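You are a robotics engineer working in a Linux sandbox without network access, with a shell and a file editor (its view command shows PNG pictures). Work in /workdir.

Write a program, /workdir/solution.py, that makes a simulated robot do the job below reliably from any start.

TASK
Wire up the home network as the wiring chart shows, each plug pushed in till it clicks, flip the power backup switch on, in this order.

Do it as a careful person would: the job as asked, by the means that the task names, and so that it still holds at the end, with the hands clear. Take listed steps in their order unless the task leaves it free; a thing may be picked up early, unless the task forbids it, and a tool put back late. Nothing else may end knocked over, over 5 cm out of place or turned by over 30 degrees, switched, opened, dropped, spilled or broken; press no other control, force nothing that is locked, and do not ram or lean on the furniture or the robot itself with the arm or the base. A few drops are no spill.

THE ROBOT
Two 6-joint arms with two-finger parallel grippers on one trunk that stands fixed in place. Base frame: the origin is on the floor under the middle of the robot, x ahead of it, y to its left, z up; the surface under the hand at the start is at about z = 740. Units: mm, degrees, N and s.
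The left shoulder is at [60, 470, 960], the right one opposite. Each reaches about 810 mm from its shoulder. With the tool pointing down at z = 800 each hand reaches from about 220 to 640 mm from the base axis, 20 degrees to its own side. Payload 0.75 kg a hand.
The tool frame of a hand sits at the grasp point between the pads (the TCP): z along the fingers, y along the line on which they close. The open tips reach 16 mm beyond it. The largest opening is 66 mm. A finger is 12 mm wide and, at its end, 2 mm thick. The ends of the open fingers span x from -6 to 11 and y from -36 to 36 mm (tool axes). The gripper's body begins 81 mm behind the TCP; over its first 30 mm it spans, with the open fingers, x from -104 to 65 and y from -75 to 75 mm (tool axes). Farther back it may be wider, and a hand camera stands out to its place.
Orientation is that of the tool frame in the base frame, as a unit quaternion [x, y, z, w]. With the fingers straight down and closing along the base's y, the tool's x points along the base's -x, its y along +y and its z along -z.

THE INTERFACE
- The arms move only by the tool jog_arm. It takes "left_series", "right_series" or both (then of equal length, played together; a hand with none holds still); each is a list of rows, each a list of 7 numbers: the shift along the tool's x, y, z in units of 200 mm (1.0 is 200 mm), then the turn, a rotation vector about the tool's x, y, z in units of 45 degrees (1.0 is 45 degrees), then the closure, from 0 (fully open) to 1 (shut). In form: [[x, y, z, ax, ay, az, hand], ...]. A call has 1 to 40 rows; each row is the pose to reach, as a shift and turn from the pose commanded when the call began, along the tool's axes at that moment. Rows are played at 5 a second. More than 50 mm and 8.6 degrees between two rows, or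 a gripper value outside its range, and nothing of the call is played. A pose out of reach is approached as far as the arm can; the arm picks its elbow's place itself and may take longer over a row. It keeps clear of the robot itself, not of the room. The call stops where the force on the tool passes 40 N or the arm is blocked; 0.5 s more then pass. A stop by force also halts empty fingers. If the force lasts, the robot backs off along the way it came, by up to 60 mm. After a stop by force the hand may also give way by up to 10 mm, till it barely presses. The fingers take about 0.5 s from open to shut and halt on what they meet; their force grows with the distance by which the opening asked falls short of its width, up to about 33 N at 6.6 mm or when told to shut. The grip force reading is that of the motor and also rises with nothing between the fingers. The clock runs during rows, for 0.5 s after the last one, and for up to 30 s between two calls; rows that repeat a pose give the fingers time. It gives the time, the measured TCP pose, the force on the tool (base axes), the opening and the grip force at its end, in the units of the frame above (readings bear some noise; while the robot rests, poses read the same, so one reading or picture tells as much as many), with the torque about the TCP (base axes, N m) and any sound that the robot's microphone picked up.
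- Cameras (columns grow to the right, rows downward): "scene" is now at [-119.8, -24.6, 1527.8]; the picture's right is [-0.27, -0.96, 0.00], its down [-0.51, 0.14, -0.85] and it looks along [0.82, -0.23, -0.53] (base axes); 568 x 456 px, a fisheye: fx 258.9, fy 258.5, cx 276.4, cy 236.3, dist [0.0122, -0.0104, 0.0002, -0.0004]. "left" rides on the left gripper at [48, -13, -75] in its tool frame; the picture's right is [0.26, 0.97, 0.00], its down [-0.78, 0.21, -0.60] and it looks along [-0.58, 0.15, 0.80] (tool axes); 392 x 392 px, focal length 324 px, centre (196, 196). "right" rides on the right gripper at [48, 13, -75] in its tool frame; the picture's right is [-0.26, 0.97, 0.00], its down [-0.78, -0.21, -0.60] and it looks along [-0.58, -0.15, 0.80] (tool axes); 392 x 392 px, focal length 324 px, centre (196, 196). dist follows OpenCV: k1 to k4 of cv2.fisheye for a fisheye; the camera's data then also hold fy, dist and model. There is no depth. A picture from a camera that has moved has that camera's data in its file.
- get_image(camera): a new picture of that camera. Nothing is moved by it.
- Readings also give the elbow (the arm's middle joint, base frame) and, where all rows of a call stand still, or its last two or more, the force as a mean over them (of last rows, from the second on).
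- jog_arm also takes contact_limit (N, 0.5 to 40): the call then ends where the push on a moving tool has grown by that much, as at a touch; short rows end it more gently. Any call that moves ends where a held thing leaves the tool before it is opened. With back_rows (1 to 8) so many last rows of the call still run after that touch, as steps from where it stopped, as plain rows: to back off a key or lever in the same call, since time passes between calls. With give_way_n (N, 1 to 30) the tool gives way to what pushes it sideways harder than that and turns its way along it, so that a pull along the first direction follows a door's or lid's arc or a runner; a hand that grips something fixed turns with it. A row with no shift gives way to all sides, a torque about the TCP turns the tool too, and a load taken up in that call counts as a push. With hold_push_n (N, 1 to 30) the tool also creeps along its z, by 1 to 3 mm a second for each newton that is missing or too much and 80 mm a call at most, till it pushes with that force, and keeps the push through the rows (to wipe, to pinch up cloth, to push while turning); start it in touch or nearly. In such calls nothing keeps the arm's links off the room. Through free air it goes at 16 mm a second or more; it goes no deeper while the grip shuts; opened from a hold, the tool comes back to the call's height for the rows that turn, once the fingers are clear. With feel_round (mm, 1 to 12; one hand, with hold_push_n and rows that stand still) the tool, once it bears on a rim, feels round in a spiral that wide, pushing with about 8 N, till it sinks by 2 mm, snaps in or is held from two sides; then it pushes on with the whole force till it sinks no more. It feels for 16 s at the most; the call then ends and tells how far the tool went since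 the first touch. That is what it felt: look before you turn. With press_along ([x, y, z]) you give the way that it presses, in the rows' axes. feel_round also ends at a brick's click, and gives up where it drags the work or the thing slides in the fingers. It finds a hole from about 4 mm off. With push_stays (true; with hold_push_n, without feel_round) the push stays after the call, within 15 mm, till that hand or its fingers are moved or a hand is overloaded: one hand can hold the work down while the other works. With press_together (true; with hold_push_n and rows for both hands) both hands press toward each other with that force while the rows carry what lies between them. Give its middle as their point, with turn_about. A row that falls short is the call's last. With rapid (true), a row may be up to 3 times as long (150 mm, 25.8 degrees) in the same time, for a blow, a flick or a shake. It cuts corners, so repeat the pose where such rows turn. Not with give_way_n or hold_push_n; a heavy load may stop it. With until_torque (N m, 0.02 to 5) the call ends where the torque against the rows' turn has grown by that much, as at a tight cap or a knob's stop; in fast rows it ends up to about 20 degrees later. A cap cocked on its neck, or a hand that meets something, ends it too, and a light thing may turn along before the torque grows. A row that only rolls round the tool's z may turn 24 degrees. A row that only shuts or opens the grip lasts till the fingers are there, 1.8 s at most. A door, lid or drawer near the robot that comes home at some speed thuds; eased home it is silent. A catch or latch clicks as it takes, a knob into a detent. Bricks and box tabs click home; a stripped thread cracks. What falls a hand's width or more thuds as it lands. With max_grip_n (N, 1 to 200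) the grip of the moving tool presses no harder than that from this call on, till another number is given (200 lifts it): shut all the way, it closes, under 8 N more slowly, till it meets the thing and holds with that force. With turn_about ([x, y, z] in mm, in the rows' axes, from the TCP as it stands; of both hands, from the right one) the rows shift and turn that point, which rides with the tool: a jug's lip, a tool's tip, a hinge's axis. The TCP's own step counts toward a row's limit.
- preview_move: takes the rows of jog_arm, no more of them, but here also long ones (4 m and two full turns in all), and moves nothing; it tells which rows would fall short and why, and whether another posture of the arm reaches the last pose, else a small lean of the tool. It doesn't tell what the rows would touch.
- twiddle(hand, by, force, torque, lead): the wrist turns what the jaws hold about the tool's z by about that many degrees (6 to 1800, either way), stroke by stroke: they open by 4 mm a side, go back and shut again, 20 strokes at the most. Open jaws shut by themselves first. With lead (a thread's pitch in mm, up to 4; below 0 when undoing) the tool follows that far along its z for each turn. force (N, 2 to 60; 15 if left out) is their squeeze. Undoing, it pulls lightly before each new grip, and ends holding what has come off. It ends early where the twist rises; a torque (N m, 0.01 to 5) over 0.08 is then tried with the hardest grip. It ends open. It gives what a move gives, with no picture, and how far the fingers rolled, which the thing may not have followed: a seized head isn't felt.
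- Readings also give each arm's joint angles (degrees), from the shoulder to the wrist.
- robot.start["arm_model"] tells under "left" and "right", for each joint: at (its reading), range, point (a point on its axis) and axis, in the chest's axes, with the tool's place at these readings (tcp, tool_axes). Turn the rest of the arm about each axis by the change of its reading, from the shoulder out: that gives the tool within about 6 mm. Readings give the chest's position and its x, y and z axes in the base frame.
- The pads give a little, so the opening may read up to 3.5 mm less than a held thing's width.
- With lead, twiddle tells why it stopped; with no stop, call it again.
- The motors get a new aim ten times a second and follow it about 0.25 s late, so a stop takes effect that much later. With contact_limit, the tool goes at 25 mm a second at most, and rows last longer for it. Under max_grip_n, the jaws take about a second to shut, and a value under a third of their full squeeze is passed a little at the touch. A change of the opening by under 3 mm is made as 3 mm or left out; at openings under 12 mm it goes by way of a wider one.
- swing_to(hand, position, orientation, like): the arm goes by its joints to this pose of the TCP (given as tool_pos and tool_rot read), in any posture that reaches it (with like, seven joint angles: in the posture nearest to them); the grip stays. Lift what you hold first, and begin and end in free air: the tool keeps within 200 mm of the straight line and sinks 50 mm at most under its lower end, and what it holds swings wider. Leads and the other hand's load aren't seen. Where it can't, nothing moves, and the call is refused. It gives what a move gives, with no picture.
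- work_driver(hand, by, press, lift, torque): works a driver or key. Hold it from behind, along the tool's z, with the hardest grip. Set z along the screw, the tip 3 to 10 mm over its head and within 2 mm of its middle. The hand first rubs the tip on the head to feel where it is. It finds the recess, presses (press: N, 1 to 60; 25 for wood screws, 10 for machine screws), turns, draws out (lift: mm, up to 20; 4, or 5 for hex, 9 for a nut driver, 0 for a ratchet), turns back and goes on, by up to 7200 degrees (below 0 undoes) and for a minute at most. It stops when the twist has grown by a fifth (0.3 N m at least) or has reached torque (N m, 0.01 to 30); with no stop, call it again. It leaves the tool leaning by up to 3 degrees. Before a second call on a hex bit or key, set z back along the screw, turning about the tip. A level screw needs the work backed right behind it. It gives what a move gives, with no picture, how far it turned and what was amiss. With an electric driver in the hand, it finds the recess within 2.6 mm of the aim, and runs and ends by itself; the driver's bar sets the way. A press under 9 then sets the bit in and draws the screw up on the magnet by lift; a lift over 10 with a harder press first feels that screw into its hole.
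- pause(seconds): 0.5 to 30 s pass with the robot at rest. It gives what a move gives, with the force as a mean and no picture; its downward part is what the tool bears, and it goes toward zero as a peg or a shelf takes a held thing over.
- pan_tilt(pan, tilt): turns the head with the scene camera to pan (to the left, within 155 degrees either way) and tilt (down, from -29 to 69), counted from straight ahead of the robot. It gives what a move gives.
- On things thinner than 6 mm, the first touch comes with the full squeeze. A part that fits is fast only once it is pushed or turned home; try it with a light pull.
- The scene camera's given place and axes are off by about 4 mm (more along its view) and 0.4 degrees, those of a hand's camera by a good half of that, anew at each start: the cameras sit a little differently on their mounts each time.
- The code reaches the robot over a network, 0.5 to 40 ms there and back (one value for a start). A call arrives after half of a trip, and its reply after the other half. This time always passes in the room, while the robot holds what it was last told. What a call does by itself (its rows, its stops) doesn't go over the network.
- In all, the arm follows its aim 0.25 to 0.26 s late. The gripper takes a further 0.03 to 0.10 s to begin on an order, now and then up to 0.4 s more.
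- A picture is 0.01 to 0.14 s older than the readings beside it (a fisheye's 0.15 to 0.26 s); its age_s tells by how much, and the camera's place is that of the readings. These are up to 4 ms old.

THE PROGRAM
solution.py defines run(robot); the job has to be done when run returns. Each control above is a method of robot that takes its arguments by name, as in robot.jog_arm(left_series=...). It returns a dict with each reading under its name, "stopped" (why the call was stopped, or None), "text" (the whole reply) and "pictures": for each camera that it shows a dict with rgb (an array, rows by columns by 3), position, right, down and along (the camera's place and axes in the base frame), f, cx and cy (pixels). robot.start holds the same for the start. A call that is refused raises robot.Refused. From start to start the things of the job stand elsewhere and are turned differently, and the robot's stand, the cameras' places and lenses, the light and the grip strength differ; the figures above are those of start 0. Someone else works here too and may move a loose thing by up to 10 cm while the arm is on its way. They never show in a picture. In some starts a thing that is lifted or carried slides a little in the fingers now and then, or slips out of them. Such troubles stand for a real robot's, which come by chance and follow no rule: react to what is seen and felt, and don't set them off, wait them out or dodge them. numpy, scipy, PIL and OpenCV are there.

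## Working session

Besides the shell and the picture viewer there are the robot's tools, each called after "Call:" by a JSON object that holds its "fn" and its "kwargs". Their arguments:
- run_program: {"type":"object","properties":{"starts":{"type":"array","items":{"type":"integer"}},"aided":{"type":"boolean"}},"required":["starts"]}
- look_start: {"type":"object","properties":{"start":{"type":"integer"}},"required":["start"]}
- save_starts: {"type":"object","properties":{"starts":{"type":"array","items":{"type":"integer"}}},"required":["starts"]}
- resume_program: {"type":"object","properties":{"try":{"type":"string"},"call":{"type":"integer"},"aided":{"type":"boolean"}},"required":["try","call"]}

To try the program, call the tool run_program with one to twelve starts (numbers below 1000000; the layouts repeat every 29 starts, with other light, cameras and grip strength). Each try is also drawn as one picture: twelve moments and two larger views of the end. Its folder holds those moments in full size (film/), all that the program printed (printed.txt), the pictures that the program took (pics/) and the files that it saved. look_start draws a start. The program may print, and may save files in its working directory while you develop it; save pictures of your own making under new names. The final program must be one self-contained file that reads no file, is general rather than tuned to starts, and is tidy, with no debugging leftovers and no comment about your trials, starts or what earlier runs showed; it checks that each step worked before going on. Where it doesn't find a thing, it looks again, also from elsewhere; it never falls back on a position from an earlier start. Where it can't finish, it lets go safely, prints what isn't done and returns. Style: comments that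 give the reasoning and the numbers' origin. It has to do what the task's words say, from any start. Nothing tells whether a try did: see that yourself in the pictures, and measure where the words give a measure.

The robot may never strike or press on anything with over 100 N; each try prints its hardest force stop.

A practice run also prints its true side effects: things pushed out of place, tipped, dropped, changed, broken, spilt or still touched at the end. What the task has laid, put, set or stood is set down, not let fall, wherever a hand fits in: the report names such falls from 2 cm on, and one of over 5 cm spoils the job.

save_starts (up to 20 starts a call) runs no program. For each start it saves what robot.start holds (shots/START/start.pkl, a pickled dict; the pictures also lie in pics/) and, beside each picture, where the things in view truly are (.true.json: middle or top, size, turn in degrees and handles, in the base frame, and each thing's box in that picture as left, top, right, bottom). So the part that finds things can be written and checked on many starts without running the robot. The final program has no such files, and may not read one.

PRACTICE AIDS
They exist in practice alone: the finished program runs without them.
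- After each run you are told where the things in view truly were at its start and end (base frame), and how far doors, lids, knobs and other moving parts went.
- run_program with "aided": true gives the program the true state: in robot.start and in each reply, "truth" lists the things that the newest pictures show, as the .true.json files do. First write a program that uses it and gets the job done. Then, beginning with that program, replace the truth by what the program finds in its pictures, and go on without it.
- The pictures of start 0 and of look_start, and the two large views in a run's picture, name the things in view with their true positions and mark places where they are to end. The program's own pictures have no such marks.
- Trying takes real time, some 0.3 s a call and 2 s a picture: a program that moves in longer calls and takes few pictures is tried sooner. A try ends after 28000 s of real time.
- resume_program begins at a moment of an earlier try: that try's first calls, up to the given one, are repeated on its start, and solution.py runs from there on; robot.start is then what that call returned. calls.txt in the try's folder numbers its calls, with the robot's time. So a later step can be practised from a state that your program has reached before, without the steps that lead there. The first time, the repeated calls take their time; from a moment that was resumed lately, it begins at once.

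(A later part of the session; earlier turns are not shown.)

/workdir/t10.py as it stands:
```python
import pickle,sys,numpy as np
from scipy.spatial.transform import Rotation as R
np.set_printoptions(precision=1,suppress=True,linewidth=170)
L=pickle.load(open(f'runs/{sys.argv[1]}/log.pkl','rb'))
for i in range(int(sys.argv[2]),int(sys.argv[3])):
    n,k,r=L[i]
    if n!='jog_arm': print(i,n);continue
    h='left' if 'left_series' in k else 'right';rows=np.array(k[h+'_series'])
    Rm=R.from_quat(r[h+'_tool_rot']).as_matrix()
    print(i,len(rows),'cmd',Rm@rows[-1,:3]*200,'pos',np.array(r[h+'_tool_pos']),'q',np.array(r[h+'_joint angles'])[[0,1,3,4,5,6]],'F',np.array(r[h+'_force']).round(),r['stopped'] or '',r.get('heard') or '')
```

View /workdir/v/a.png

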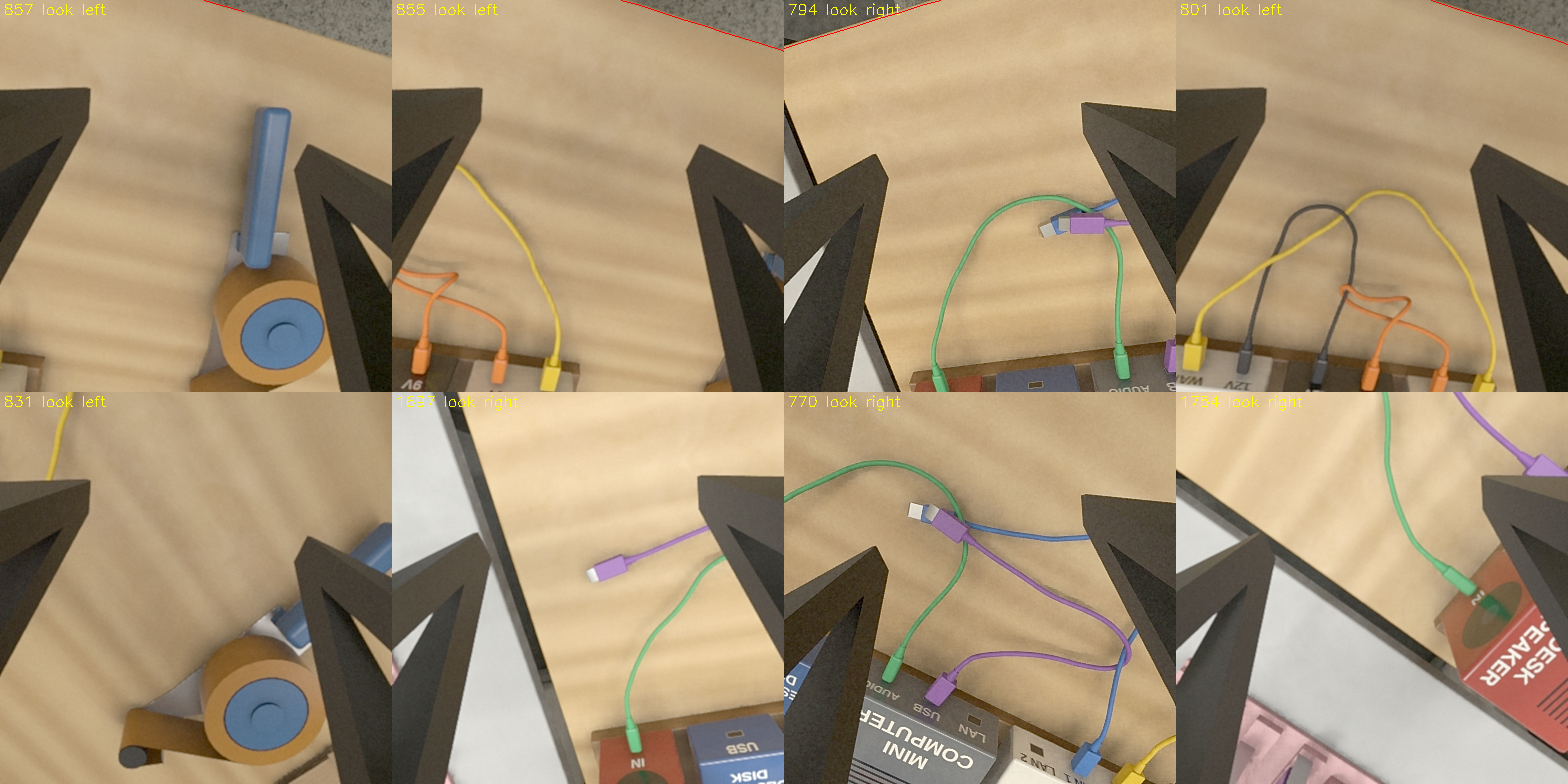

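```bash
cd /workdir; python t10.py 020_start4 312 323 | cut -c1-130;  python t10.py 020_start4 343 357| cut -c1-130;  awk -F'[][]' '$2>=277 && $2<390' runs/020_start4/trace.txt | cut -c1-110
```

```text
312 3 cmd [ 2.5 -0.7  1.2] pos [ 526.1 -139.6  790.3] q [ 39.6  45.9  73.5 -17.3  46.6  49.6] F [-14.  -8.   2.]  
313 3 cmd [-0.9  1.4 -1.9] pos [ 526.2 -139.5  790.4] q [ 39.6  46.   73.4 -17.   46.6  49.4] F [-17. -10.   4.]  
314 3 cmd [ 3.3 -1.2  2.1] pos [ 526.3 -139.4  790.4] q [ 39.5  46.   73.2 -16.8  46.9  49.2] F [-19. -10.   5.]  
315 3 cmd [ 3.3 -1.3  2. ] pos [ 526.4 -139.4  790.4] q [ 39.5  46.1  73.1 -16.8  46.9  49.2] F [-22.  -9.   4.]  
316 3 cmd [ 3.2 -1.4  2. ] pos [ 526.5 -139.3  790.4] q [ 39.5  46.1  73.1 -16.8  46.9  49.2] F [-23.  -7.   4.]  
317 3 cmd [ 3.2 -1.3  2. ] pos [ 527.1 -139.4  790.4] q [ 39.5  46.1  73.  -16.8  46.9  49.1] F [-27. -12.   4.]  
318 3 cmd [ 2.3 -0.9  1.1] pos [ 527.4 -139.5  790.4] q [ 39.5  46.1  73.  -16.9  46.9  49.1] F [-23.  -5.   4.]  
319 3 cmd [ 2.8 -1.2  1.6] pos [ 527.7 -139.3  790.3] q [ 39.5  46.2  72.9 -16.9  47.   49. ] F [-32. -12.   4.]  
320 3 cmd [ 2.9 -1.   1.5] pos [ 528.2 -139.1  790.3] q [ 39.5  46.3  72.7 -17.   47.1  49. ] F [-36. -14.   4.]  
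321 3 cmd [ 2.5 -0.7  1.2] pos [ 528.3 -139.2  790.4] q [ 39.6  46.5  72.3 -17.1  47.7  49. ] F [-4. -2.  8.] stopped in row 2 (ri
322 3 cmd [0. 0. 0.] pos [ 528.2 -139.2  790.5] q [ 39.6  46.5  72.3 -17.1  47.7  49.1] F [0. 2. 5.]  
343 3 cmd [ 1.7 -0.3  0.5] pos [ 525.5 -139.8  791.1] q [ 39.7  45.6  74.1 -17.5  46.2  49.9] F [-10.  -5.   0.]  
344 3 cmd [-0.6  1.1 -1.7] pos [ 526.  -139.8  791.1] q [ 39.7  45.6  74.  -17.7  46.1  49.9] F [-9. -3.  1.]  
345 3 cmd [ 2.4 -0.8  1.3] pos [ 526.3 -139.7  790.9] q [ 39.7  45.8  73.7 -17.6  46.4  49.8] F [-16.  -8.   1.]  
346 3 cmd [ 2.9 -1.1  1.5] pos [ 526.8 -139.6  791. ] q [ 39.6  46.   73.3 -17.3  46.8  49.4] F [-17.  -8.   3.]  
347 3 cmd [ 2.6 -0.8  1.3] pos [ 527.2 -139.5  791.3] q [ 39.6  46.   73.1 -17.2  46.9  49.5] F [-18.  -9.   2.]  
348 3 cmd [ 2.7 -1.   1.8] pos [ 527.5 -139.5  791.3] q [ 39.6  46.1  73.  -17.3  46.9  49.5] F [-17.  -7.   1.]  
349 3 cmd [ 2.8 -1.2  1.7] pos [ 527.9 -139.5  791.3] q [ 39.6  46.1  72.9 -17.4  47.   49.5] F [-15.  -2.   0.]  
350 3 cmd [ 2.6 -1.   1.5] pos [ 528.2 -139.4  791.2] q [ 39.6  46.2  72.9 -17.4  47.   49.5] F [-26. -10.   2.]  
351 3 cmd [ 2.9 -1.1  1.6] pos [ 528.6 -139.3  791.1] q [ 39.6  46.3  72.7 -17.5  47.1  49.4] F [-25.  -8.   2.]  
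352 3 cmd [ 2.7 -1.   1.4] pos [ 529.1 -139.1  791.1] q [ 39.6  46.4  72.3 -17.5  47.4  49.5] F [-30. -10.   1.]  
353 3 cmd [ 2.5 -0.9  1.3] pos [ 529.6 -139.2  791.1] q [ 39.6  46.5  72.2 -17.5  47.5  49.2] F [-32. -12.   2.]  
354 3 cmd [-24.9  13.9  -7.2] pos [ 532.6 -139.7  791.5] q [ 39.5  46.7  72.  -18.1  47.2  49.4] F [ 6.  4. -2.]  snap
355 7 cmd [-4.1  1.7  9.2] pos [ 532.1 -140.1  791.2] q [ 39.7  46.1  73.4 -19.4  45.6  50.6] F [21. 12. -8.]  
356 11 cmd [-55.5  -0.3   0.4] pos [ 470.3 -139.2  791.5] q [ 44.5  38.8  87.6 -22.9  41.3  59.3] F [ 7.  7. -3.]  pop
[277] TAKE green [-114. -102.] yaw 61 cost 0.2 pri 1.0 right p22 -219 room [14 14] cov 0 end 2
[281]   lies [60  6 -4] err [0.2 0.2 1.1 6. ] (('mini computer', 'AUDIO'), 26)
[294]   held w9.3 d [ 0.1 -0.1  0.1 -1.6 -0.8] err [ 0.2 -0.9  0.7  4. ]
[322]   push stuck [0. 0.] [-0.  -0.2] x -4.6
[325]   held w9.1 d [-0.1 -0.  -0.2 -1.4 -0.1] err [ 0.2 -0.4  0.4  2. ]
[354]   push stuck [0. 1.] [0.1 0.8] x -0.2
[357]   held w9.1 d [-0.2 -0.  -0.2 -1.   0.1] err [ 0.2 -0.4  1.2  1. ]
[384]   push home [ 0.   -0.75] [-0.3 -0.5] x -0.1
```

```bash
cd /workdir; wc -l src/*.py; cat src/p0_head.py; cat src/p2_arm.py
```

```text
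  160 src/p0_head.py
  288 src/p1_row.py
  288 src/p2_arm.py
  253 src/p3_plugs.py
  503 src/p4_job.py
 1492 total
"""Wire up the home network as its chart shows, then switch the power backup on.

The arms' readings are off by several degrees, while a socket leaves about a millimetre of play.
So the row of devices serves as the measuring rod: every hand picture that shows it tells where
that camera truly is, and from many such pictures each arm learns its own joint offsets.  Plugs
are found by colour, measured again in the fingers, lined up with their sockets and pushed home.

Lengths are in mm, angles in degrees unless said otherwise, poses are 4 x 4 matrices.  All work is
done in the row frame: its origin is on the table under the middle of the router's front, x points
into the sockets, y to the left and z up.
"""
from collections import Counter, namedtuple
from functools import cache

import cv2
import numpy as np
from scipy.spatial.transform import Rotation

cv2.setNumThreads(1)

# ------------------------------------------------------------------------------------------------
# The things of the job.  Their sizes were measured by triangulation in hand pictures; where the
# row stands and where the leads lie is found anew in the pictures.
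# ------------------------------------------------------------------------------------------------
TABLE_Z = 740.0                 # the table top in the base frame, from the robot's description
BOARD = 18.0                    # thickness of the board that carries the devices
SOCKET_Z = 40.0                 # all sockets are at this height above the table

# Middle, size, grey of case and print, then the print: on top (word, mm behind the front, height,
# width) and on the front (word, y of the socket under it, its kind, height, width).
Device = namedtuple('Device', 'y width depth height grey ink top front')
DEVICES = {
    'modem': Device(280, 100, 90, 45, .80, .10, [('MODEM', 26.5, 13.9, 75.2)],
                    [('LAN', 24, 'net', 8.9, 24.6), ('9V', -24, 'dc', 8.7, 14.7)]),
    'power backup': Device(160, 110, 100, 52, .15, .80,
                           [('POWER', 33.4, 12.6, 65.9), ('BACKUP', 14.2, 12.6, 74.4)],
                           [('9V', 25, 'dc', 8.7, 14.7), ('12V', -25, 'dc', 8.9, 21.6)]),
    'router': Device(0, 180, 110, 45, .85, .10, [('ROUTER', 32.3, 22.8, 137.6)],
                     [('12V', 66, 'dc', 8.9, 21.6), ('WAN', 22, 'net', 8.2, 28.6),
                      ('LAN 1', -22, 'net', 7.9, 33.7), ('LAN 2', -66, 'net', 7.9, 33.7)]),
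    'mini computer': Device(-175, 140, 120, 52, .35, .85,
                            [('MINI', 39.2, 13.6, 37.8), ('COMPUTER', 18.2, 13.4, 108.6)],
                            [('LAN', 44, 'net', 8.9, 24.6), ('USB', 0, 'usb', 8.65, 24.8),
                             ('AUDIO', -44, 'jack', 7.6, 34.5)]),
    'desktop disk': Device(-300, 80, 120, 48, .28, .85,
                           [('DESKTOP', 35.5, 9.35, 61.5), ('DISK', 21.3, 9.3, 30.2)],
                           [('USB', 0, 'usb', 8.65, 24.8)]),
    'desk speaker': Device(-392.5, 75, 80, 100, .28, .85,
                           [('DESK', 25.6, 9.1, 32.5), ('SPEAKER', 12.5, 9.0, 57.4)],
                           [('IN', 0, 'jack', 9.2, 11.2)]),
}
HOLES = {'net': (12.9, 9.1), 'usb': (13.0, 5.5), 'dc': (6.5, 6.5), 'jack': (4.5, 4.5)}
SOCKET_Y = {(name, word): d.y + y for name, d in DEVICES.items() for word, y, *_ in d.front}

# The wiring chart: each lead's colour, its kind of plug and the two sockets that it joins.
CHART = {
    'yellow': ('net', ('modem', 'LAN'), ('router', 'WAN')),
    'orange': ('dc', ('modem', '9V'), ('power backup', '9V')),
    'black': ('dc', ('power backup', '12V'), ('router', '12V')),
    'blue': ('net', ('router', 'LAN 1'), ('mini computer', 'LAN')),
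    'purple': ('usb', ('mini computer', 'USB'), ('desktop disk', 'USB')),
    'green': ('jack', ('mini computer', 'AUDIO'), ('desk speaker', 'IN')),
}


# ------------------------------------------------------------------------------------------------
# Poses and pictures
# ------------------------------------------------------------------------------------------------
FOCAL, PIXELS = 324.2, 392      # the hand cameras
CENTRE = (PIXELS - 1) / 2


def pose(place=(0, 0, 0), axes=np.eye(3)):
    T = np.eye(4)
    T[:3, :3], T[:3, 3] = axes, place
    return T


def turn(x=0.0, y=0.0, z=0.0):
    """The rotation with this rotation vector."""
    return cv2.Rodrigues(np.radians([x, y, z], dtype=float))[0]


def rotation_vector(axes):
    return Rotation.from_matrix(axes).as_rotvec(degrees=True)


def inverse(T):
    return pose(-T[:3, :3].T @ T[:3, 3], T[:3, :3].T)


def apply(T, points):
    return np.asarray(points, float) @ T[:3, :3].T + T[:3, 3]


def difference(A, B):
    """The shift and the turn that take pose B to pose A, in the axes that both are given in."""
    return np.r_[A[:3, 3] - B[:3, 3], rotation_vector(A[:3, :3] @ B[:3, :3].T)]


def moved(T, step):
    """Pose T shifted by step[:3] and turned about its own origin by step[3:]."""
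    return pose(T[:3, 3] + step[:3], turn(*step[3:]) @ T[:3, :3])


def tool_pose(place, yaw=0.0, pitch=0.0):
    """Fingers down and closing along y, then pitched to point forward, then turned about z."""
    return pose(place, turn(z=yaw) @ turn(y=-pitch) @ np.diag([-1.0, 1.0, -1.0]))


def heading(T):
    """The direction in which a plug points, seen from above."""
    return np.degrees(np.arctan2(T[1, 0], T[0, 0]))


def wrapped(angle):
    return (angle + 180) % 360 - 180


def project(camera, points):
    """Pixels of points in a hand camera whose axes are right, down and along."""
    q = (np.asarray(points, float) - camera[:3, 3]) @ camera[:3, :3]
    return FOCAL * q[..., :2] / np.maximum(q[..., 2:], 1.0) + CENTRE


def rays(camera, pixels):
    flat = (np.asarray(pixels, float) - CENTRE) / FOCAL
    return np.concatenate([flat, np.ones_like(flat[..., :1])], -1) @ camera[:3, :3].T


def sample(image, pixels, outside=0.0):
    """Values of an image at a 2-D array of fractional pixels."""
    return cv2.remap(image, np.asarray(pixels, np.float32), None, cv2.INTER_LINEAR,
                     borderMode=cv2.BORDER_CONSTANT, borderValue=(outside,) * 4)


def grey(rgb):
    return cv2.cvtColor(rgb, cv2.COLOR_RGB2GRAY).astype(np.float32) / 255


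def fill(mask, pixels, value=1):
    cv2.fillPoly(mask, [np.round(np.clip(pixels, -4000, 4000) * 4).astype(np.int32)], value,
                 shift=2)


def robust_fit(residuals, start, prior, sigma, scales):
    """Gauss-Newton on residuals(x) with outliers damped and x held near the prior.

    There is one round for each of the scales: residuals well over it count as outliers.
    """
    x = np.array(start, float)
    stiffness = np.diag(1 / np.square(sigma))
    for scale in scales:
        error = residuals(x)
        slope = np.column_stack([(residuals(x + d) - error) / .01 for d in .01 * np.eye(len(x))])
        weighted = slope.T / (scale ** 2 + error ** 2)
        x -= np.linalg.solve(weighted @ slope + stiffness,
                             weighted @ error + stiffness @ (x - prior))
    return x


# ------------------------------------------------------------------------------------------------
# The arms
# ------------------------------------------------------------------------------------------------
FULL_OPENING = 66.0
TIP_Z, TIP_BACK = 16.3, 7.5     # the fingertips' end and its rear corner, in tool axes
# A finger's outline as its camera sees it (tool x, distance outward from the pad, tool z), fitted
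# to pictures at several openings: up the outer edge, the tip's three corners, up the inner edge.
FINGER = np.array([[11.9, 11.6, -5.5], [TIP_BACK, 2.1, TIP_Z], [TIP_BACK, 0, TIP_Z],
                   [-2.0, 0, TIP_Z - .2], [-19.0, 4.7, -30.5]])
# How far each joint trails its command through friction, from fits of command against reading.
# At the shoulder that is 8 mm of tool height, so every reversal has to take up this slack first.
SLACK = np.array([.13, 1.0, .22, .15, .2, .1])
STIFFNESS = np.array([4.3, 4.5, 5.0, .9, 2.7, .5])   # N m per degree, from pressing on the table
WRIST_REACH = 585               # shoulder to wrist; the arm is straight, and limp, at 606


def finger_outline(opening, side):
    return FINGER * [1, side, 1] + [0, side * opening / 2, 0]


class Arm:
    """One arm.  Its poses are true ones, in the row frame, as far as they have been learned."""

    def __init__(self, robot, hand, row):
        self.robot, self.hand = robot, hand
        self.side = 1 if hand == 'left' else -1
        model = robot.start['arm_model'][hand]
        self.moving = [0, 1, 3, 4, 5, 6]        # the third of the seven joints is fixed
        chest = np.array(robot.start['chest position'])
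        self.zero = np.array(model['at'])[self.moving]
        self.limits = np.array(model['range'])[self.moving]
        self.points = np.array(model['point'])[self.moving] + chest
        axes = np.array(model['axis'])[self.moving]
        self.axes = axes / np.linalg.norm(axes, axis=1)[:, None]
        self.zero_pose = pose(np.array(model['tcp']) + chest,
                              Rotation.from_matrix(np.transpose(model['tool_axes'])).as_matrix())
        # The camera in the tool frame, from the robot's description.
        s = self.side
        self.drawn_mount = pose((48, -13 * s, -75), Rotation.from_matrix(np.transpose(
            [[.255 * s, .967, 0], [-.7756, .204 * s, -.5975], [-.5775, .153 * s, .802]])).as_matrix())
        self.finger_mount = self.drawn_mount
        self.mount_known = False
        self.row = row
        self.fixes = []
        self.adopt(np.zeros(15))
        self.lag = np.zeros(6)
        self.closure = 0.0
        self.read(robot.start)

    # ---- kinematics

    def chain(self, angles):
        """Tool poses, joint axes and points on them in the base frame, for rows of joint angles."""
        turns = np.radians(np.atleast_2d(angles) - self.zero)
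        R, t = np.tile(np.eye(3), (len(turns), 1, 1)), np.zeros((len(turns), 3))
        axes, points = [], []
        for axis, point, angle in zip(self.axes, self.points, turns.T[:, :, None, None]):
            axes.append(R @ axis)
            points.append(R @ point + t)
            K = np.cross(np.eye(3), axis)
            R = R @ (np.eye(3) + np.sin(angle) * K + (1 - np.cos(angle)) * K @ K)
            t = points[-1] - R @ point
        T = np.tile(np.eye(4), (len(turns), 1, 1))
        T[:, :3, :3], T[:, :3, 3] = R, t
        return T @ self.zero_pose, np.stack(axes, 1), np.stack(points, 1)

    def joints_for(self, target, angles):
        """The joint angles nearest to the given ones that put the tool at a base-frame pose."""
        lever = np.repeat([1, 3.5], 3)          # a degree counts as its arc at the 200 mm hand
        for _ in range(25):
            (T,), (axes,), (points,) = self.chain(angles)
            error = difference(target, T) * lever
            if np.abs(error).max() < .02:
                break
            slope = np.c_[np.radians(np.cross(axes, T[:3, 3] - points)), axes].T * lever[:, None]
            step = np.linalg.solve(slope.T @ slope + .002 * np.eye(6), slope.T @ error)
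            angles = angles + step / max(1, np.abs(step).max() / 20)
        return angles

    def readings_for(self, target, angles):
        return self.joints_for(inverse(self.frame) @ target, angles + self.offsets) - self.offsets

    def stretch(self, target):
        """The distance from shoulder to wrist with the tool at the target."""
        return np.linalg.norm(apply(target, (0, 0, -200)) - apply(self.frame, self.points[1]))

    def bearing(self, target):
        """The direction from the shoulder to the wrist, seen from above."""
        way = apply(target, (0, 0, -200)) - apply(self.frame, self.points[1])
        return np.degrees(np.arctan2(way[1], way[0]))

    def yaw(self, target):
        """The hand's heading, counted the way round that the wrist can turn to it."""
        return self.bearing(target) + wrapped(heading(target) + 180 - self.bearing(target))

    def reaches(self, target, stretch=WRIST_REACH):
        if not 200 < self.stretch(target) < stretch:
            return False
        inward = -self.side * self.bearing(target)
        guess = np.array([inward, 0, 80, 0, 95, inward + self.side * self.yaw(target)])
        angles = self.readings_for(target, guess)
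        return bool(np.all((angles > self.limits[:, 0] + 4) & (angles < self.limits[:, 1] - 4)))

    def read(self, reply):
        self.reply = reply
        # The pose is given more finely than the joint angles, so these are worked out from it.
        self.angles = self.joints_for(
            pose(reply[self.hand + '_tool_pos'],
                 Rotation.from_quat(reply[self.hand + '_tool_rot']).as_matrix()),
            np.array(reply[self.hand + '_joint angles'])[self.moving])
        self.opening = reply[self.hand + '_grip_width']

    @property
    def tool(self):
        return self.frame @ self.chain(self.angles + self.offsets)[0][0]

    @property
    def camera(self):
        return self.tool @ self.mount

    # ---- learning where the hand truly is

    def adopt(self, errors):
        """Takes on six joint offsets, the base's shift and turn, and the camera's turn."""
        self.errors, self.offsets = errors, errors[:6]
        shoulder = pose(self.points[1])
        self.frame = moved(inverse(self.row) @ shoulder, errors[6:12]) @ inverse(shoulder)
        self.mount = pose(axes=turn(*errors[12:])) @ self.finger_mount

    def learn(self, fix):
        """Fits the arm's errors to all camera fixes so far."""
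        # Single fixes scatter by 0.4 mm and 0.1 degrees more than their patches account for.
        spread = np.linalg.inv(fix.information + 1e-4 * np.eye(6)) + np.diag(np.repeat([.4, .1], 3) ** 2)
        self.fixes.append((self.angles, fix.camera, np.linalg.cholesky(np.linalg.inv(spread)).T))
        angles, seen, weights = (np.array(column) for column in zip(*self.fixes))

        def residuals(errors):
            self.adopt(errors)
            T = self.frame @ self.chain(angles + self.offsets)[0] @ self.mount
            miss = np.c_[T[:, :3, 3] - seen[:, :3, 3],
                         rotation_vector(T[:, :3, :3] @ seen[:, :3, :3].transpose(0, 2, 1))]
            return np.einsum('nij,nj->ni', weights, miss).ravel()

        # Expected sizes: the wrist's joints are off the most; the scene camera gave the row's place
        # within about 10 mm and a degree; the table's height is known.
        sigma = [1, 1, 1, 3, 3, 3, 12, 12, 3, .7, .7, 1.2, .3, .3, .3]
        scales = (200, 50, 12, 3, 2) if len(self.fixes) < 12 else (4, 2)
        self.adopt(robust_fit(residuals, self.errors, np.zeros(15), sigma, scales))

    def measure_mount(self, pictures):
        """Finds the camera's place on the hand from the dark fingers in (picture, opening) pairs."""
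        along = np.linspace(.08, .92, 16)[:, None]

        def edges(opening, mount):
            """Pixels on the fingers' two long edges and the tip's, with normals pointing out."""
            pixels, normals = [], []
            for side in (-1, 1):
                corners = finger_outline(opening, side)
                for k, shares in ((0, along), (2, along[4:12:2]), (3, along)):
                    line = project(mount, corners[k] + shares * (corners[k + 1] - corners[k]))
                    way = (line[-1] - line[0]) / np.linalg.norm(line[-1] - line[0])
                    pixels.append(line)
                    normals.append(np.tile([-way[1] * side, way[0] * side], (len(line), 1)))
            return np.vstack(pixels), np.vstack(normals)

        shift = np.zeros(6)
        for reach in (28, 14, 7, 3):            # pixels; a mount 5 mm off shifts the tips by 18
            marks = []
            for rgb, opening in pictures:
                pixels, normals = edges(opening, moved(self.drawn_mount, shift))
                steps = np.arange(-reach - 2, reach + 2.1, .5)
                profile = sample(cv2.GaussianBlur(grey(rgb), (0, 0), .6),
                                 pixels[:, None] + steps[:, None] * normals[:, None], np.nan)
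                rise = np.nan_to_num(profile[:, 4:] - profile[:, :-4])
                contrast = np.nan_to_num(rise / (profile[:, :-4] + .1))
                near = np.abs(np.arange(rise.shape[1]) - contrast.argmax(1)[:, None]) <= 3
                weight = np.clip(rise, 0, None) * near + 1e-9
                marks.append((pixels + normals * (weight @ steps[2:-2] / weight.sum(1))[:, None],
                              normals, contrast.max(1) > .5))

            def residuals(x):
                return np.concatenate([
                    ((edges(opening, moved(self.drawn_mount, x))[0] - at) * normals).sum(1)[clear]
                    for (_, opening), (at, normals, clear) in zip(pictures, marks)])

            shift = robust_fit(residuals, shift, np.zeros(6), [1, 1, 1, .08, .08, .08],
                               (reach / 2, reach / 4, reach / 8))
        self.finger_mount = moved(self.drawn_mount, shift)
        self.mount_known = True
        self.adopt(self.errors)

    def unhidden(self, margin=3):
        """The pixels that the fingers don't cover."""
        covered = np.zeros((PIXELS, PIXELS), np.uint8)
        for side in (-1, 1):
            p = project(self.mount, finger_outline(self.opening, side))
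            outer, inner = (b + 900 * (a - b) / np.linalg.norm(a - b)
                            for a, b in ((p[0], p[1]), (p[4], p[3])))
            fill(covered, np.vstack([outer, p[1:4], inner, outer + inner - p[2]]))
        margin = margin if self.mount_known else 20
        return cv2.dilate(covered, np.ones((2 * margin + 1,) * 2)) == 0

    def picture(self):
        return self.robot.get_image(camera=self.hand)['pictures'][self.hand]['rgb']

    def orient(self, rgb, usable):
        """Learns from the row in a picture just taken.  Returns the Fix, or None."""
        practised = len(self.fixes) >= 5
        # Before anything is learned the camera may be off by 6 degrees and 15 mm: 50 pixels.
        doubt, reach = ((1.0, .3), 9) if practised else ((8, 4), 55)
        fix = locate_camera(rgb, usable, self.camera, doubt, reach)
        if fix is not None and fix.count >= (6 if practised else 25):
            self.learn(fix)
        return fix

    # ---- moving

    def jog(self, rows, **options):
        self.read(self.robot.jog_arm(**{self.hand + '_series': rows}, **options))
        return self.reply

    def command(self, angles, **options):
        """Plays rows of commanded joint angles; the command so far is the reading plus the lag."""
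        T = self.chain(np.vstack([self.angles + self.lag, angles]))[0]
        rows = [[*step[:3, 3] / 200, *rotation_vector(step[:3, :3]) / 45, self.closure]
                for step in inverse(T[0]) @ T[1:]]
        return self.jog(rows, **options)

    def move(self, target, step=22.0, **options):
        """Goes to the target on a straight line; tells whether the call ran to its end."""
        start = self.tool
        way = difference(target, start)
        count = int(max(np.linalg.norm(way[:3]) / step, np.linalg.norm(way[3:]) / 4.5)) + 1
        if count > 36:
            return self.move(moved(start, way / 2), step, **options) and self.move(target, step, **options)
        angles, lag, rows = self.angles, self.lag, []
        for share in np.arange(1, count + 1) / count:
            before, angles = angles, self.readings_for(moved(start, way * share), angles)
            # A joint that is to stay within a few hundredths of a degree is left where it is.
            lag = np.where(np.abs(angles - before) > .03 / count, SLACK * np.sign(angles - before), lag)
            if not rows and np.abs(lag - self.lag).max() > .2:
                rows.append(before + lag)
            rows.append(angles + lag)
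        began = self.angles
        stopped = self.command(rows + rows[-1:], **options)['stopped']
        # A joint that has truly moved trails by its whole slack, the others by what is left over.
        turned = (np.abs(self.angles - began) > .3) & (np.abs(lag) == SLACK)
        self.lag = np.where(turned, lag, np.clip(rows[-1] - self.angles, -SLACK, SLACK))
        if stopped:
            self.lag = np.zeros(6)
        return not stopped

    def travel(self, target, height=110):
        """Goes up till the TCP is at least that high, across, and down to the target."""
        start, end = (pose((0, 0, max(0, height - T[2, 3]))) @ T for T in (self.tool, target))
        way = [start, end]
        if abs(self.yaw(end) - self.yaw(start)) > 120:  # the short way round may meet a stop
            way.insert(1, tool_pose((start[:3, 3] + end[:3, 3]) / 2,
                                    (self.yaw(start) + self.yaw(end)) / 2, 10))
        return all(np.linalg.norm(difference(T, self.tool)) < 6 or self.move(T)
                   for T in way) and (end[2, 3] == target[2, 3] or self.move(target))

    def aim(self, angles):
        """Commands these joint angles as they are, and gives the arm time to get there."""
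        stopped = self.command([(self.angles + self.lag + angles) / 2, angles, angles])['stopped']
        self.lag = np.zeros(6) if stopped else angles - self.angles
        return not stopped

    def nudge(self, step):
        """Adds a small shift and turn to the command as it stands, so joints keep their slack."""
        return self.aim(self.readings_for(moved(self.tool, step), self.angles) + self.lag)

    def press(self, target, slack, force, point):
        """Aims at the target while pushing with a force (N) at a point.

        A blocked tool that is merely told to go on pushes sideways half as hard as ahead, because
        the joints differ in stiffness.  So force is asked for as the joint torques that make it.
        """
        _, (axes,), (points,) = self.chain(self.angles + self.offsets)
        levers = np.cross(axes, apply(inverse(self.frame), point) - points)
        torques = levers @ (self.frame[:3, :3].T @ force) / 1000
        return self.aim(self.readings_for(target, self.angles) + slack + torques / STIFFNESS)

    def grip(self, opening, **options):
        self.closure = 1 - opening / FULL_OPENING
        self.jog([[0, 0, 0, 0, 0, 0, self.closure]] * 3, **options)
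```

```bash
cd /workdir; cat src/p3_plugs.py
```

```text
# ------------------------------------------------------------------------------------------------
# Seeing plugs and leads
# ------------------------------------------------------------------------------------------------
# A plug is a rounded box with a metal nose in front and a tapered sleeve behind.  Its frame sits in
# the middle of the box, with x toward the nose.  Sizes come from silhouettes in close pictures.
Shape = namedtuple('Shape', 'width height rounding nose')
SHAPES = {'net': Shape(14, 13, 1.5, 13), 'usb': Shape(16, 10.4, 1.5, 9),
          'dc': Shape(11.4, 11.4, 2.7, 10), 'jack': Shape(10, 10, 2.6, 14)}
BODY, SLEEVE, CABLE = 28.0, 10.0, 4.5
# Each colour relative to the wood, in the plane of log(red / green) and log(blue / green): the
# sector that it falls in (degrees) and how far out it lies.  Shade moves a pixel little in there.
TINTS = {'yellow': (-120, -68, .75), 'orange': (-68, 25, .58), 'purple': (35, 98, .93),
         'blue': (98, 160, 1.15), 'green': (160, 240, .92)}
GREY = np.float32([-.17, .34])  # where black plastic and bare metal lie in that plane
PLAN = np.stack(np.mgrid[-330:10, -460:490], -1)        # the table before the row, mm by mm
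ALONG = np.arange(-22, 27, 2)   # stations along a plug at which its surroundings are noted

# A loose plug: the free room to its left and right, and whether a cable lies over it, by station.
Sighting = namedtuple('Sighting', 'colour pose room covered view')


def shape_of(colour):
    return SHAPES[CHART[colour][0]]


def ramp(value, low, high):
    return np.clip((value - low) / (high - low), 0, 1)


def lattice(xs, ys, zs):
    return np.stack(np.meshgrid(xs, ys, zs, indexing='ij'), -1).reshape(-1, 3).astype(float)


def plan_at(height):
    return np.dstack([PLAN, np.full(PLAN.shape[:2], height)])


@cache
def solids(colour):
    """Point clouds whose convex hulls are a plug's body, sleeve and nose."""
    shape = shape_of(colour)
    ball = lattice(*[[-1, -.45, -.01, .01, .45, 1]] * 3)
    ball = ball[np.abs(ball).max(1) == 1]
    core = np.array([BODY, shape.width, shape.height]) / 2 - shape.rounding
    body = np.sign(ball) * core + shape.rounding * ball / np.linalg.norm(ball, axis=1)[:, None]
    around = np.linspace(0, 2 * np.pi, 24, endpoint=False)
    sleeve = [np.c_[x + 0 * around, radius * np.cos(around), radius * np.sin(around)]
              for x, radius in ((-BODY / 2, 4.2), (-BODY / 2 - SLEEVE, 2.8))]
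    y, z = np.divide(HOLES[CHART[colour][0]], 2)
    return body, np.vstack(sleeve), lattice([BODY / 2, BODY / 2 + shape.nose], [-y, y], [-z, z])


def silhouette(camera, colour, plug, margin):
    """The pixels that a plug covers, and those within a margin of them."""
    mask = np.zeros((PIXELS, PIXELS), np.uint8)
    for part in solids(colour):
        points = apply(plug, part)
        if apply(inverse(camera), points)[:, 2].min() > 10:
            fill(mask, cv2.convexHull(project(camera, points).astype(np.float32))[:, 0])
    return cv2.dilate(mask, np.ones((2 * margin + 1,) * 2)) > 0


def outside_by(pixels, cloud):
    """How far pixels lie outside the convex hull of a cloud of pixels (inside: below zero)."""
    hull = cloud[cv2.convexHull(cloud.astype(np.float32), returnPoints=False)[:, 0]]
    edge = np.roll(hull, -1, 0) - hull
    normal = edge[:, ::-1] * [1, -1] / (np.linalg.norm(edge, axis=1)[:, None] + 1e-9)
    return (pixels @ normal.T - (cloud @ normal.T).max(0)).max(1)


class View:
    """A hand picture with its camera's pose, sorted into the leads' colours.

    Only the known pixels count: those not hidden by the fingers or by plugs in their sockets.
    """

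    def __init__(self, rgb, camera, known, holding=False):
        self.camera, self.known, self.holding = camera, known, holding
        way = PIXEL_RAYS @ camera[:3, :3].T
        spot = camera[:3, 3] + way * (camera[2, 3] / np.maximum(-way[..., 2:], 1e-3))
        # The wood reaches from the robot's own plate to the board and to the next bench.
        self.table = known & (spot[..., 0] > -330) & (spot[..., 0] < 2) & (spot[..., 1] > -455)
        smooth = cv2.GaussianBlur(rgb.astype(np.float32), (0, 0), .7) + 8     # 8 tames dark noise
        wood = np.median(smooth[self.table if self.table.sum() > 2000 else known], 0)
        light = np.log(smooth / wood)
        tint = light[..., ::2] - light[..., 1:2]
        hue = (np.degrees(np.arctan2(tint[..., 1], tint[..., 0])) + 120) % 360 - 120
        depth = np.hypot(tint[..., 0], tint[..., 1])
        self.share = {colour: ramp(depth / full, .1, .9) * ramp(hue, low - 6, low + 6)
                      * ramp(hue, high + 6, high - 6) for colour, (low, high, full) in TINTS.items()}
        coloured = np.max(list(self.share.values()), 0)
        # Black plastic may be glossy and shaded wood dark, so black is told by its lack of the
        # wood's warmth.  The wood's own is found by closing over anything narrower than 24 mm.
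        warmth = np.exp(light[..., ::2] - GREY) @ np.float32([1, -1])
        size = int(np.clip(24 * FOCAL / camera[2, 3], 15, 91)) | 1
        around = cv2.morphologyEx(cv2.blur(warmth * (known & (coloured < .3)), (3, 3)),
                                  cv2.MORPH_CLOSE, np.ones((size, size)))
        self.share['black'] = (ramp(warmth / np.maximum(around, .05), .85, -.05)
                               * ramp(cv2.dilate(coloured, None), .8, .55))
        self.lead = {colour: share > (.75 if colour == 'black' else .5)
                     for colour, share in self.share.items()}

    def foreign(self, colour):
        """Pixels of other leads, which may lie over a plug of this colour."""
        others = np.max([self.share[name] for name in TINTS if name != colour], 0)
        return cv2.dilate((others > .6).astype(np.uint8), np.ones((5, 5))) > 0

    def usable(self, colour):
        """The pixels that tell where a plug is; only a held one is seen against the devices."""
        return (self.known if self.holding else self.table) & ~self.foreign(colour)

    def at(self, image, points):
        """An image of this view, read where a 2-D array of points in the row frame appears."""
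        return sample(image.astype(np.float32), project(self.camera, points))

    def shows(self, plug):
        """Whether a plug lying there would be in full view, and from steep enough above."""
        way = plug[:3, 3] - self.camera[:3, 3]
        extent = apply(plug, lattice(np.arange(-28, 23, 4), [-9, 0, 9], [0]))
        return self.at(self.known, extent[None]).mean() > .9 and np.hypot(*way[:2]) < -1.7 * way[2]

    def scale(self, plug):
        """Pixels per mm at a plug."""
        return FOCAL / np.linalg.norm(plug[:3, 3] - self.camera[:3, 3])

    def outside(self, pixels, plug, *parts):
        return np.min([outside_by(pixels, project(self.camera, apply(plug, part)))
                       for part in parts], 0)

    def near_body(self, pixels, colour, plug, margin):
        """The pixels around a plug's body; the far end of the sleeve, where the cable goes on,
        is left out."""
        body, _, nose = solids(colour)
        scale = self.scale(plug)
        pixels = pixels[np.abs(pixels - project(self.camera, plug[:3, 3])).max(1) < 32 * scale]
        near = self.outside(pixels, plug, np.vstack([body, (-BODY / 2 - 4, 0, 0)])) < margin * scale
        if colour == 'black':           # the metal nose may look black as well
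            near &= self.outside(pixels, plug, nose + [3, 0, 0]) > .5 * scale
        return pixels[near]

    def outline(self, colour):
        """The places between pixels at which a colour ends, other than behind something."""
        share, known = self.share[colour], self.usable(colour)
        edges = []
        for s, k, order in ((share, known, 1), (share.T, known.T, -1)):
            row, column = np.nonzero(((s[:, 1:] > .5) != (s[:, :-1] > .5)) & k[:, 1:] & k[:, :-1])
            a, b = s[row, column], s[row, column + 1]
            edges.append(np.c_[column + (.5 - a) / (b - a), row][:, ::order])
        return np.vstack(edges)

    def agreement(self, colour, plug):
        """How well a plug in this pose agrees with the picture, from 0 to 1."""
        pixels = self.near_body(np.argwhere(self.usable(colour)[::2, ::2])[:, ::-1] * 2, colour, plug, 3)
        model = self.outside(pixels, plug, *solids(colour)[:2]) < 0
        seen = self.share[colour][pixels[:, 1], pixels[:, 0]] > .5
        # At least 160 square mm of it have to show; a pixel here stands for four.
        return (model & seen).sum() / max((model | seen).sum(), 40 * self.scale(plug) ** 2)

    def loose_plugs(self, colour):
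        """The plugs of a colour that lie on the table."""
        shape = shape_of(colour)
        signs = (2 * ramp(self.share[colour], .35, .6) - 1) * self.usable(colour)
        plan = self.at(signs, plan_at(shape.height / 2))
        # Only a plug is 7 mm wide; there its pattern is tried in all directions: the colour on
        # the body and behind it, none of it beside the body and ahead of it.
        spots = np.argwhere(cv2.blur(plan, (7, 7))[::2, ::2] > .7)[:2000] * 2
        if not len(spots):
            return []
        w = shape.width / 2
        zones = [(np.arange(-12, 13, 2), np.linspace(1.5 - w, w - 1.5, 4), .4),
                 (np.arange(-32, -15, 2), [-1, 1], .15), (np.arange(20, 33, 2), [-3, 0, 3], -.25),
                 (np.arange(-22, 12, 4), [-w - 4, w + 4], -.2)]
        pattern = np.vstack([lattice(xs, ys, [weight / len(xs) / len(ys)]) for xs, ys, weight in zones])
        yaws = np.arange(-180, 180, 10)
        scores = np.array([sample(plan, (spots[:, None] + pattern[:, :2] @ turn(z=yaw)[:2, :2].T)
                                  [..., ::-1]) @ pattern[:, 2] for yaw in yaws])
        fits, found = [], []
        while scores.max() > .5 and len(fits) < 12:
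            k, n = np.unravel_index(scores.argmax(), scores.shape)
            guess = pose((*PLAN[tuple(spots[n])], 0), turn(z=yaws[k]))
            plug, agreement = fit_lying(colour, [self], guess, lean=2)
            fits.append((agreement + scores[k, n] / 2, agreement, plug))
            scores[np.ix_(np.cos(np.radians(yaws - yaws[k])) > 0,
                          np.linalg.norm(spots - spots[n], axis=1) < 12)] = 0
        spine = lattice(np.arange(-14, 15, 2), [0], [0])
        for _, agreement, plug in sorted(fits, key=lambda fit: -fit[0]):
            if agreement > .7 and all(np.linalg.norm(apply(inverse(other) @ plug, spine) / [17, 7, 99],
                                                     axis=1).min() > 1 for other in found):
                found.append(plug)
        return [self.sighting(colour, plug) for plug in found if self.shows(plug)]

    def sighting(self, colour, plug):
        shape = shape_of(colour)
        others = (np.any(list(self.lead.values()), 0) & self.table
                  & ~silhouette(self.camera, colour, plug, 2))
        flat = pose((*plug[:2, 3], 0), turn(z=heading(plug)))
        away = np.arange(15)
        room = []
        for side in (1, -1):
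            flank = apply(flat, lattice(ALONG, side * (shape.width / 2 + away), [CABLE / 2]))
            taken = self.at(others, flank.reshape(len(ALONG), -1, 3)) > .5
            taken = taken[:, 1:] & taken[:, :-1]        # anything thinner is a rim of shadow
            room.append(np.where(taken.any(1), taken.argmax(1), away[-1]))
        top = apply(flat, lattice(ALONG, [-3, 0, 3], [shape.height + 1])).reshape(len(ALONG), -1, 3)
        covered = self.at(self.foreign(colour), top).max(1) > .5
        if colour != 'black':           # near the nose, black can't be told from its metal
            covered |= (self.at(self.lead['black'], top).max(1) > .5) & (ALONG < BODY / 2 - 3)
        return Sighting(colour, plug, np.array(room), covered, self)


def fit_plug(colour, views, place, prior, sigma, reach=3.0):
    """Fits the numbers that place() makes a pose of to a plug's outline in some views.

    The prior may be up to `reach` mm off.  Returns the pose and its agreement with the pictures.
    """
    parts, outlines = solids(colour)[:2], [view.outline(colour) for view in views]
    # Blur and shade swell or shrink an outline by about half a pixel; that is fitted along.
    x = prior = np.r_[prior, np.zeros(len(views))]
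    sigma = np.r_[sigma, np.full(len(views), .5)]
    coarse = np.array([1, .7, .5, .35]) * reach * views[-1].scale(place(*x[:6]))
    for margin, scales in ((reach + 4, coarse), (4, (1.5, 1, .7, .7))):
        near = [view.near_body(outline, colour, place(*x[:6]), margin)
                for view, outline in zip(views, outlines)]

        def residuals(x):
            return np.concatenate([view.outside(pixels, place(*x[:6]), *parts) - swell
                                   for view, pixels, swell in zip(views, near, x[6:])])

        # Neighbouring points of an outline share their errors: all together count as some 30.
        weight = np.sqrt(30 * len(views) / (sum(map(len, near)) + 1))
        x = robust_fit(residuals, x, prior, sigma * weight, scales)
    plug = place(*x[:6])
    return plug, np.mean([view.agreement(colour, plug) for view in views])


def fit_lying(colour, views, guess, lean, roll=0.0):
    """Fits a loose plug.  Its cable may hold it tilted by about `lean`, and rolled by twice that."""
    def resting(x, y, lift, roll, tilt, yaw):
        axes = turn(z=yaw) @ turn(y=tilt) @ turn(x=roll)
        lowest = (np.vstack(solids(colour)) @ axes[2]).min()
        return pose((x, y, max(lift, lift / 10) - lowest), axes)     # it can't sink into the table

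    return fit_plug(colour, views, resting, (*guess[:2, 3], 0, roll, 0, heading(guess)),
                    (5, 5, lean / 8, 2 * lean, lean, 10))


def fit_held(colour, view, plug, doubt=1.5):
    """Fits a plug in the fingers.  One picture tells little about its distance, so that is kept."""
    sight = apply(inverse(plug), view.camera[:3, 3])
    axes = turn(y=np.degrees(np.arctan2(sight[0], sight[2])))
    return fit_plug(colour, [view], lambda *x: plug @ pose(axes @ x[:3], turn(*x[3:])), np.zeros(6),
                    (doubt, .5, doubt / 10, .5, doubt, 1.5), 2 * doubt)
```

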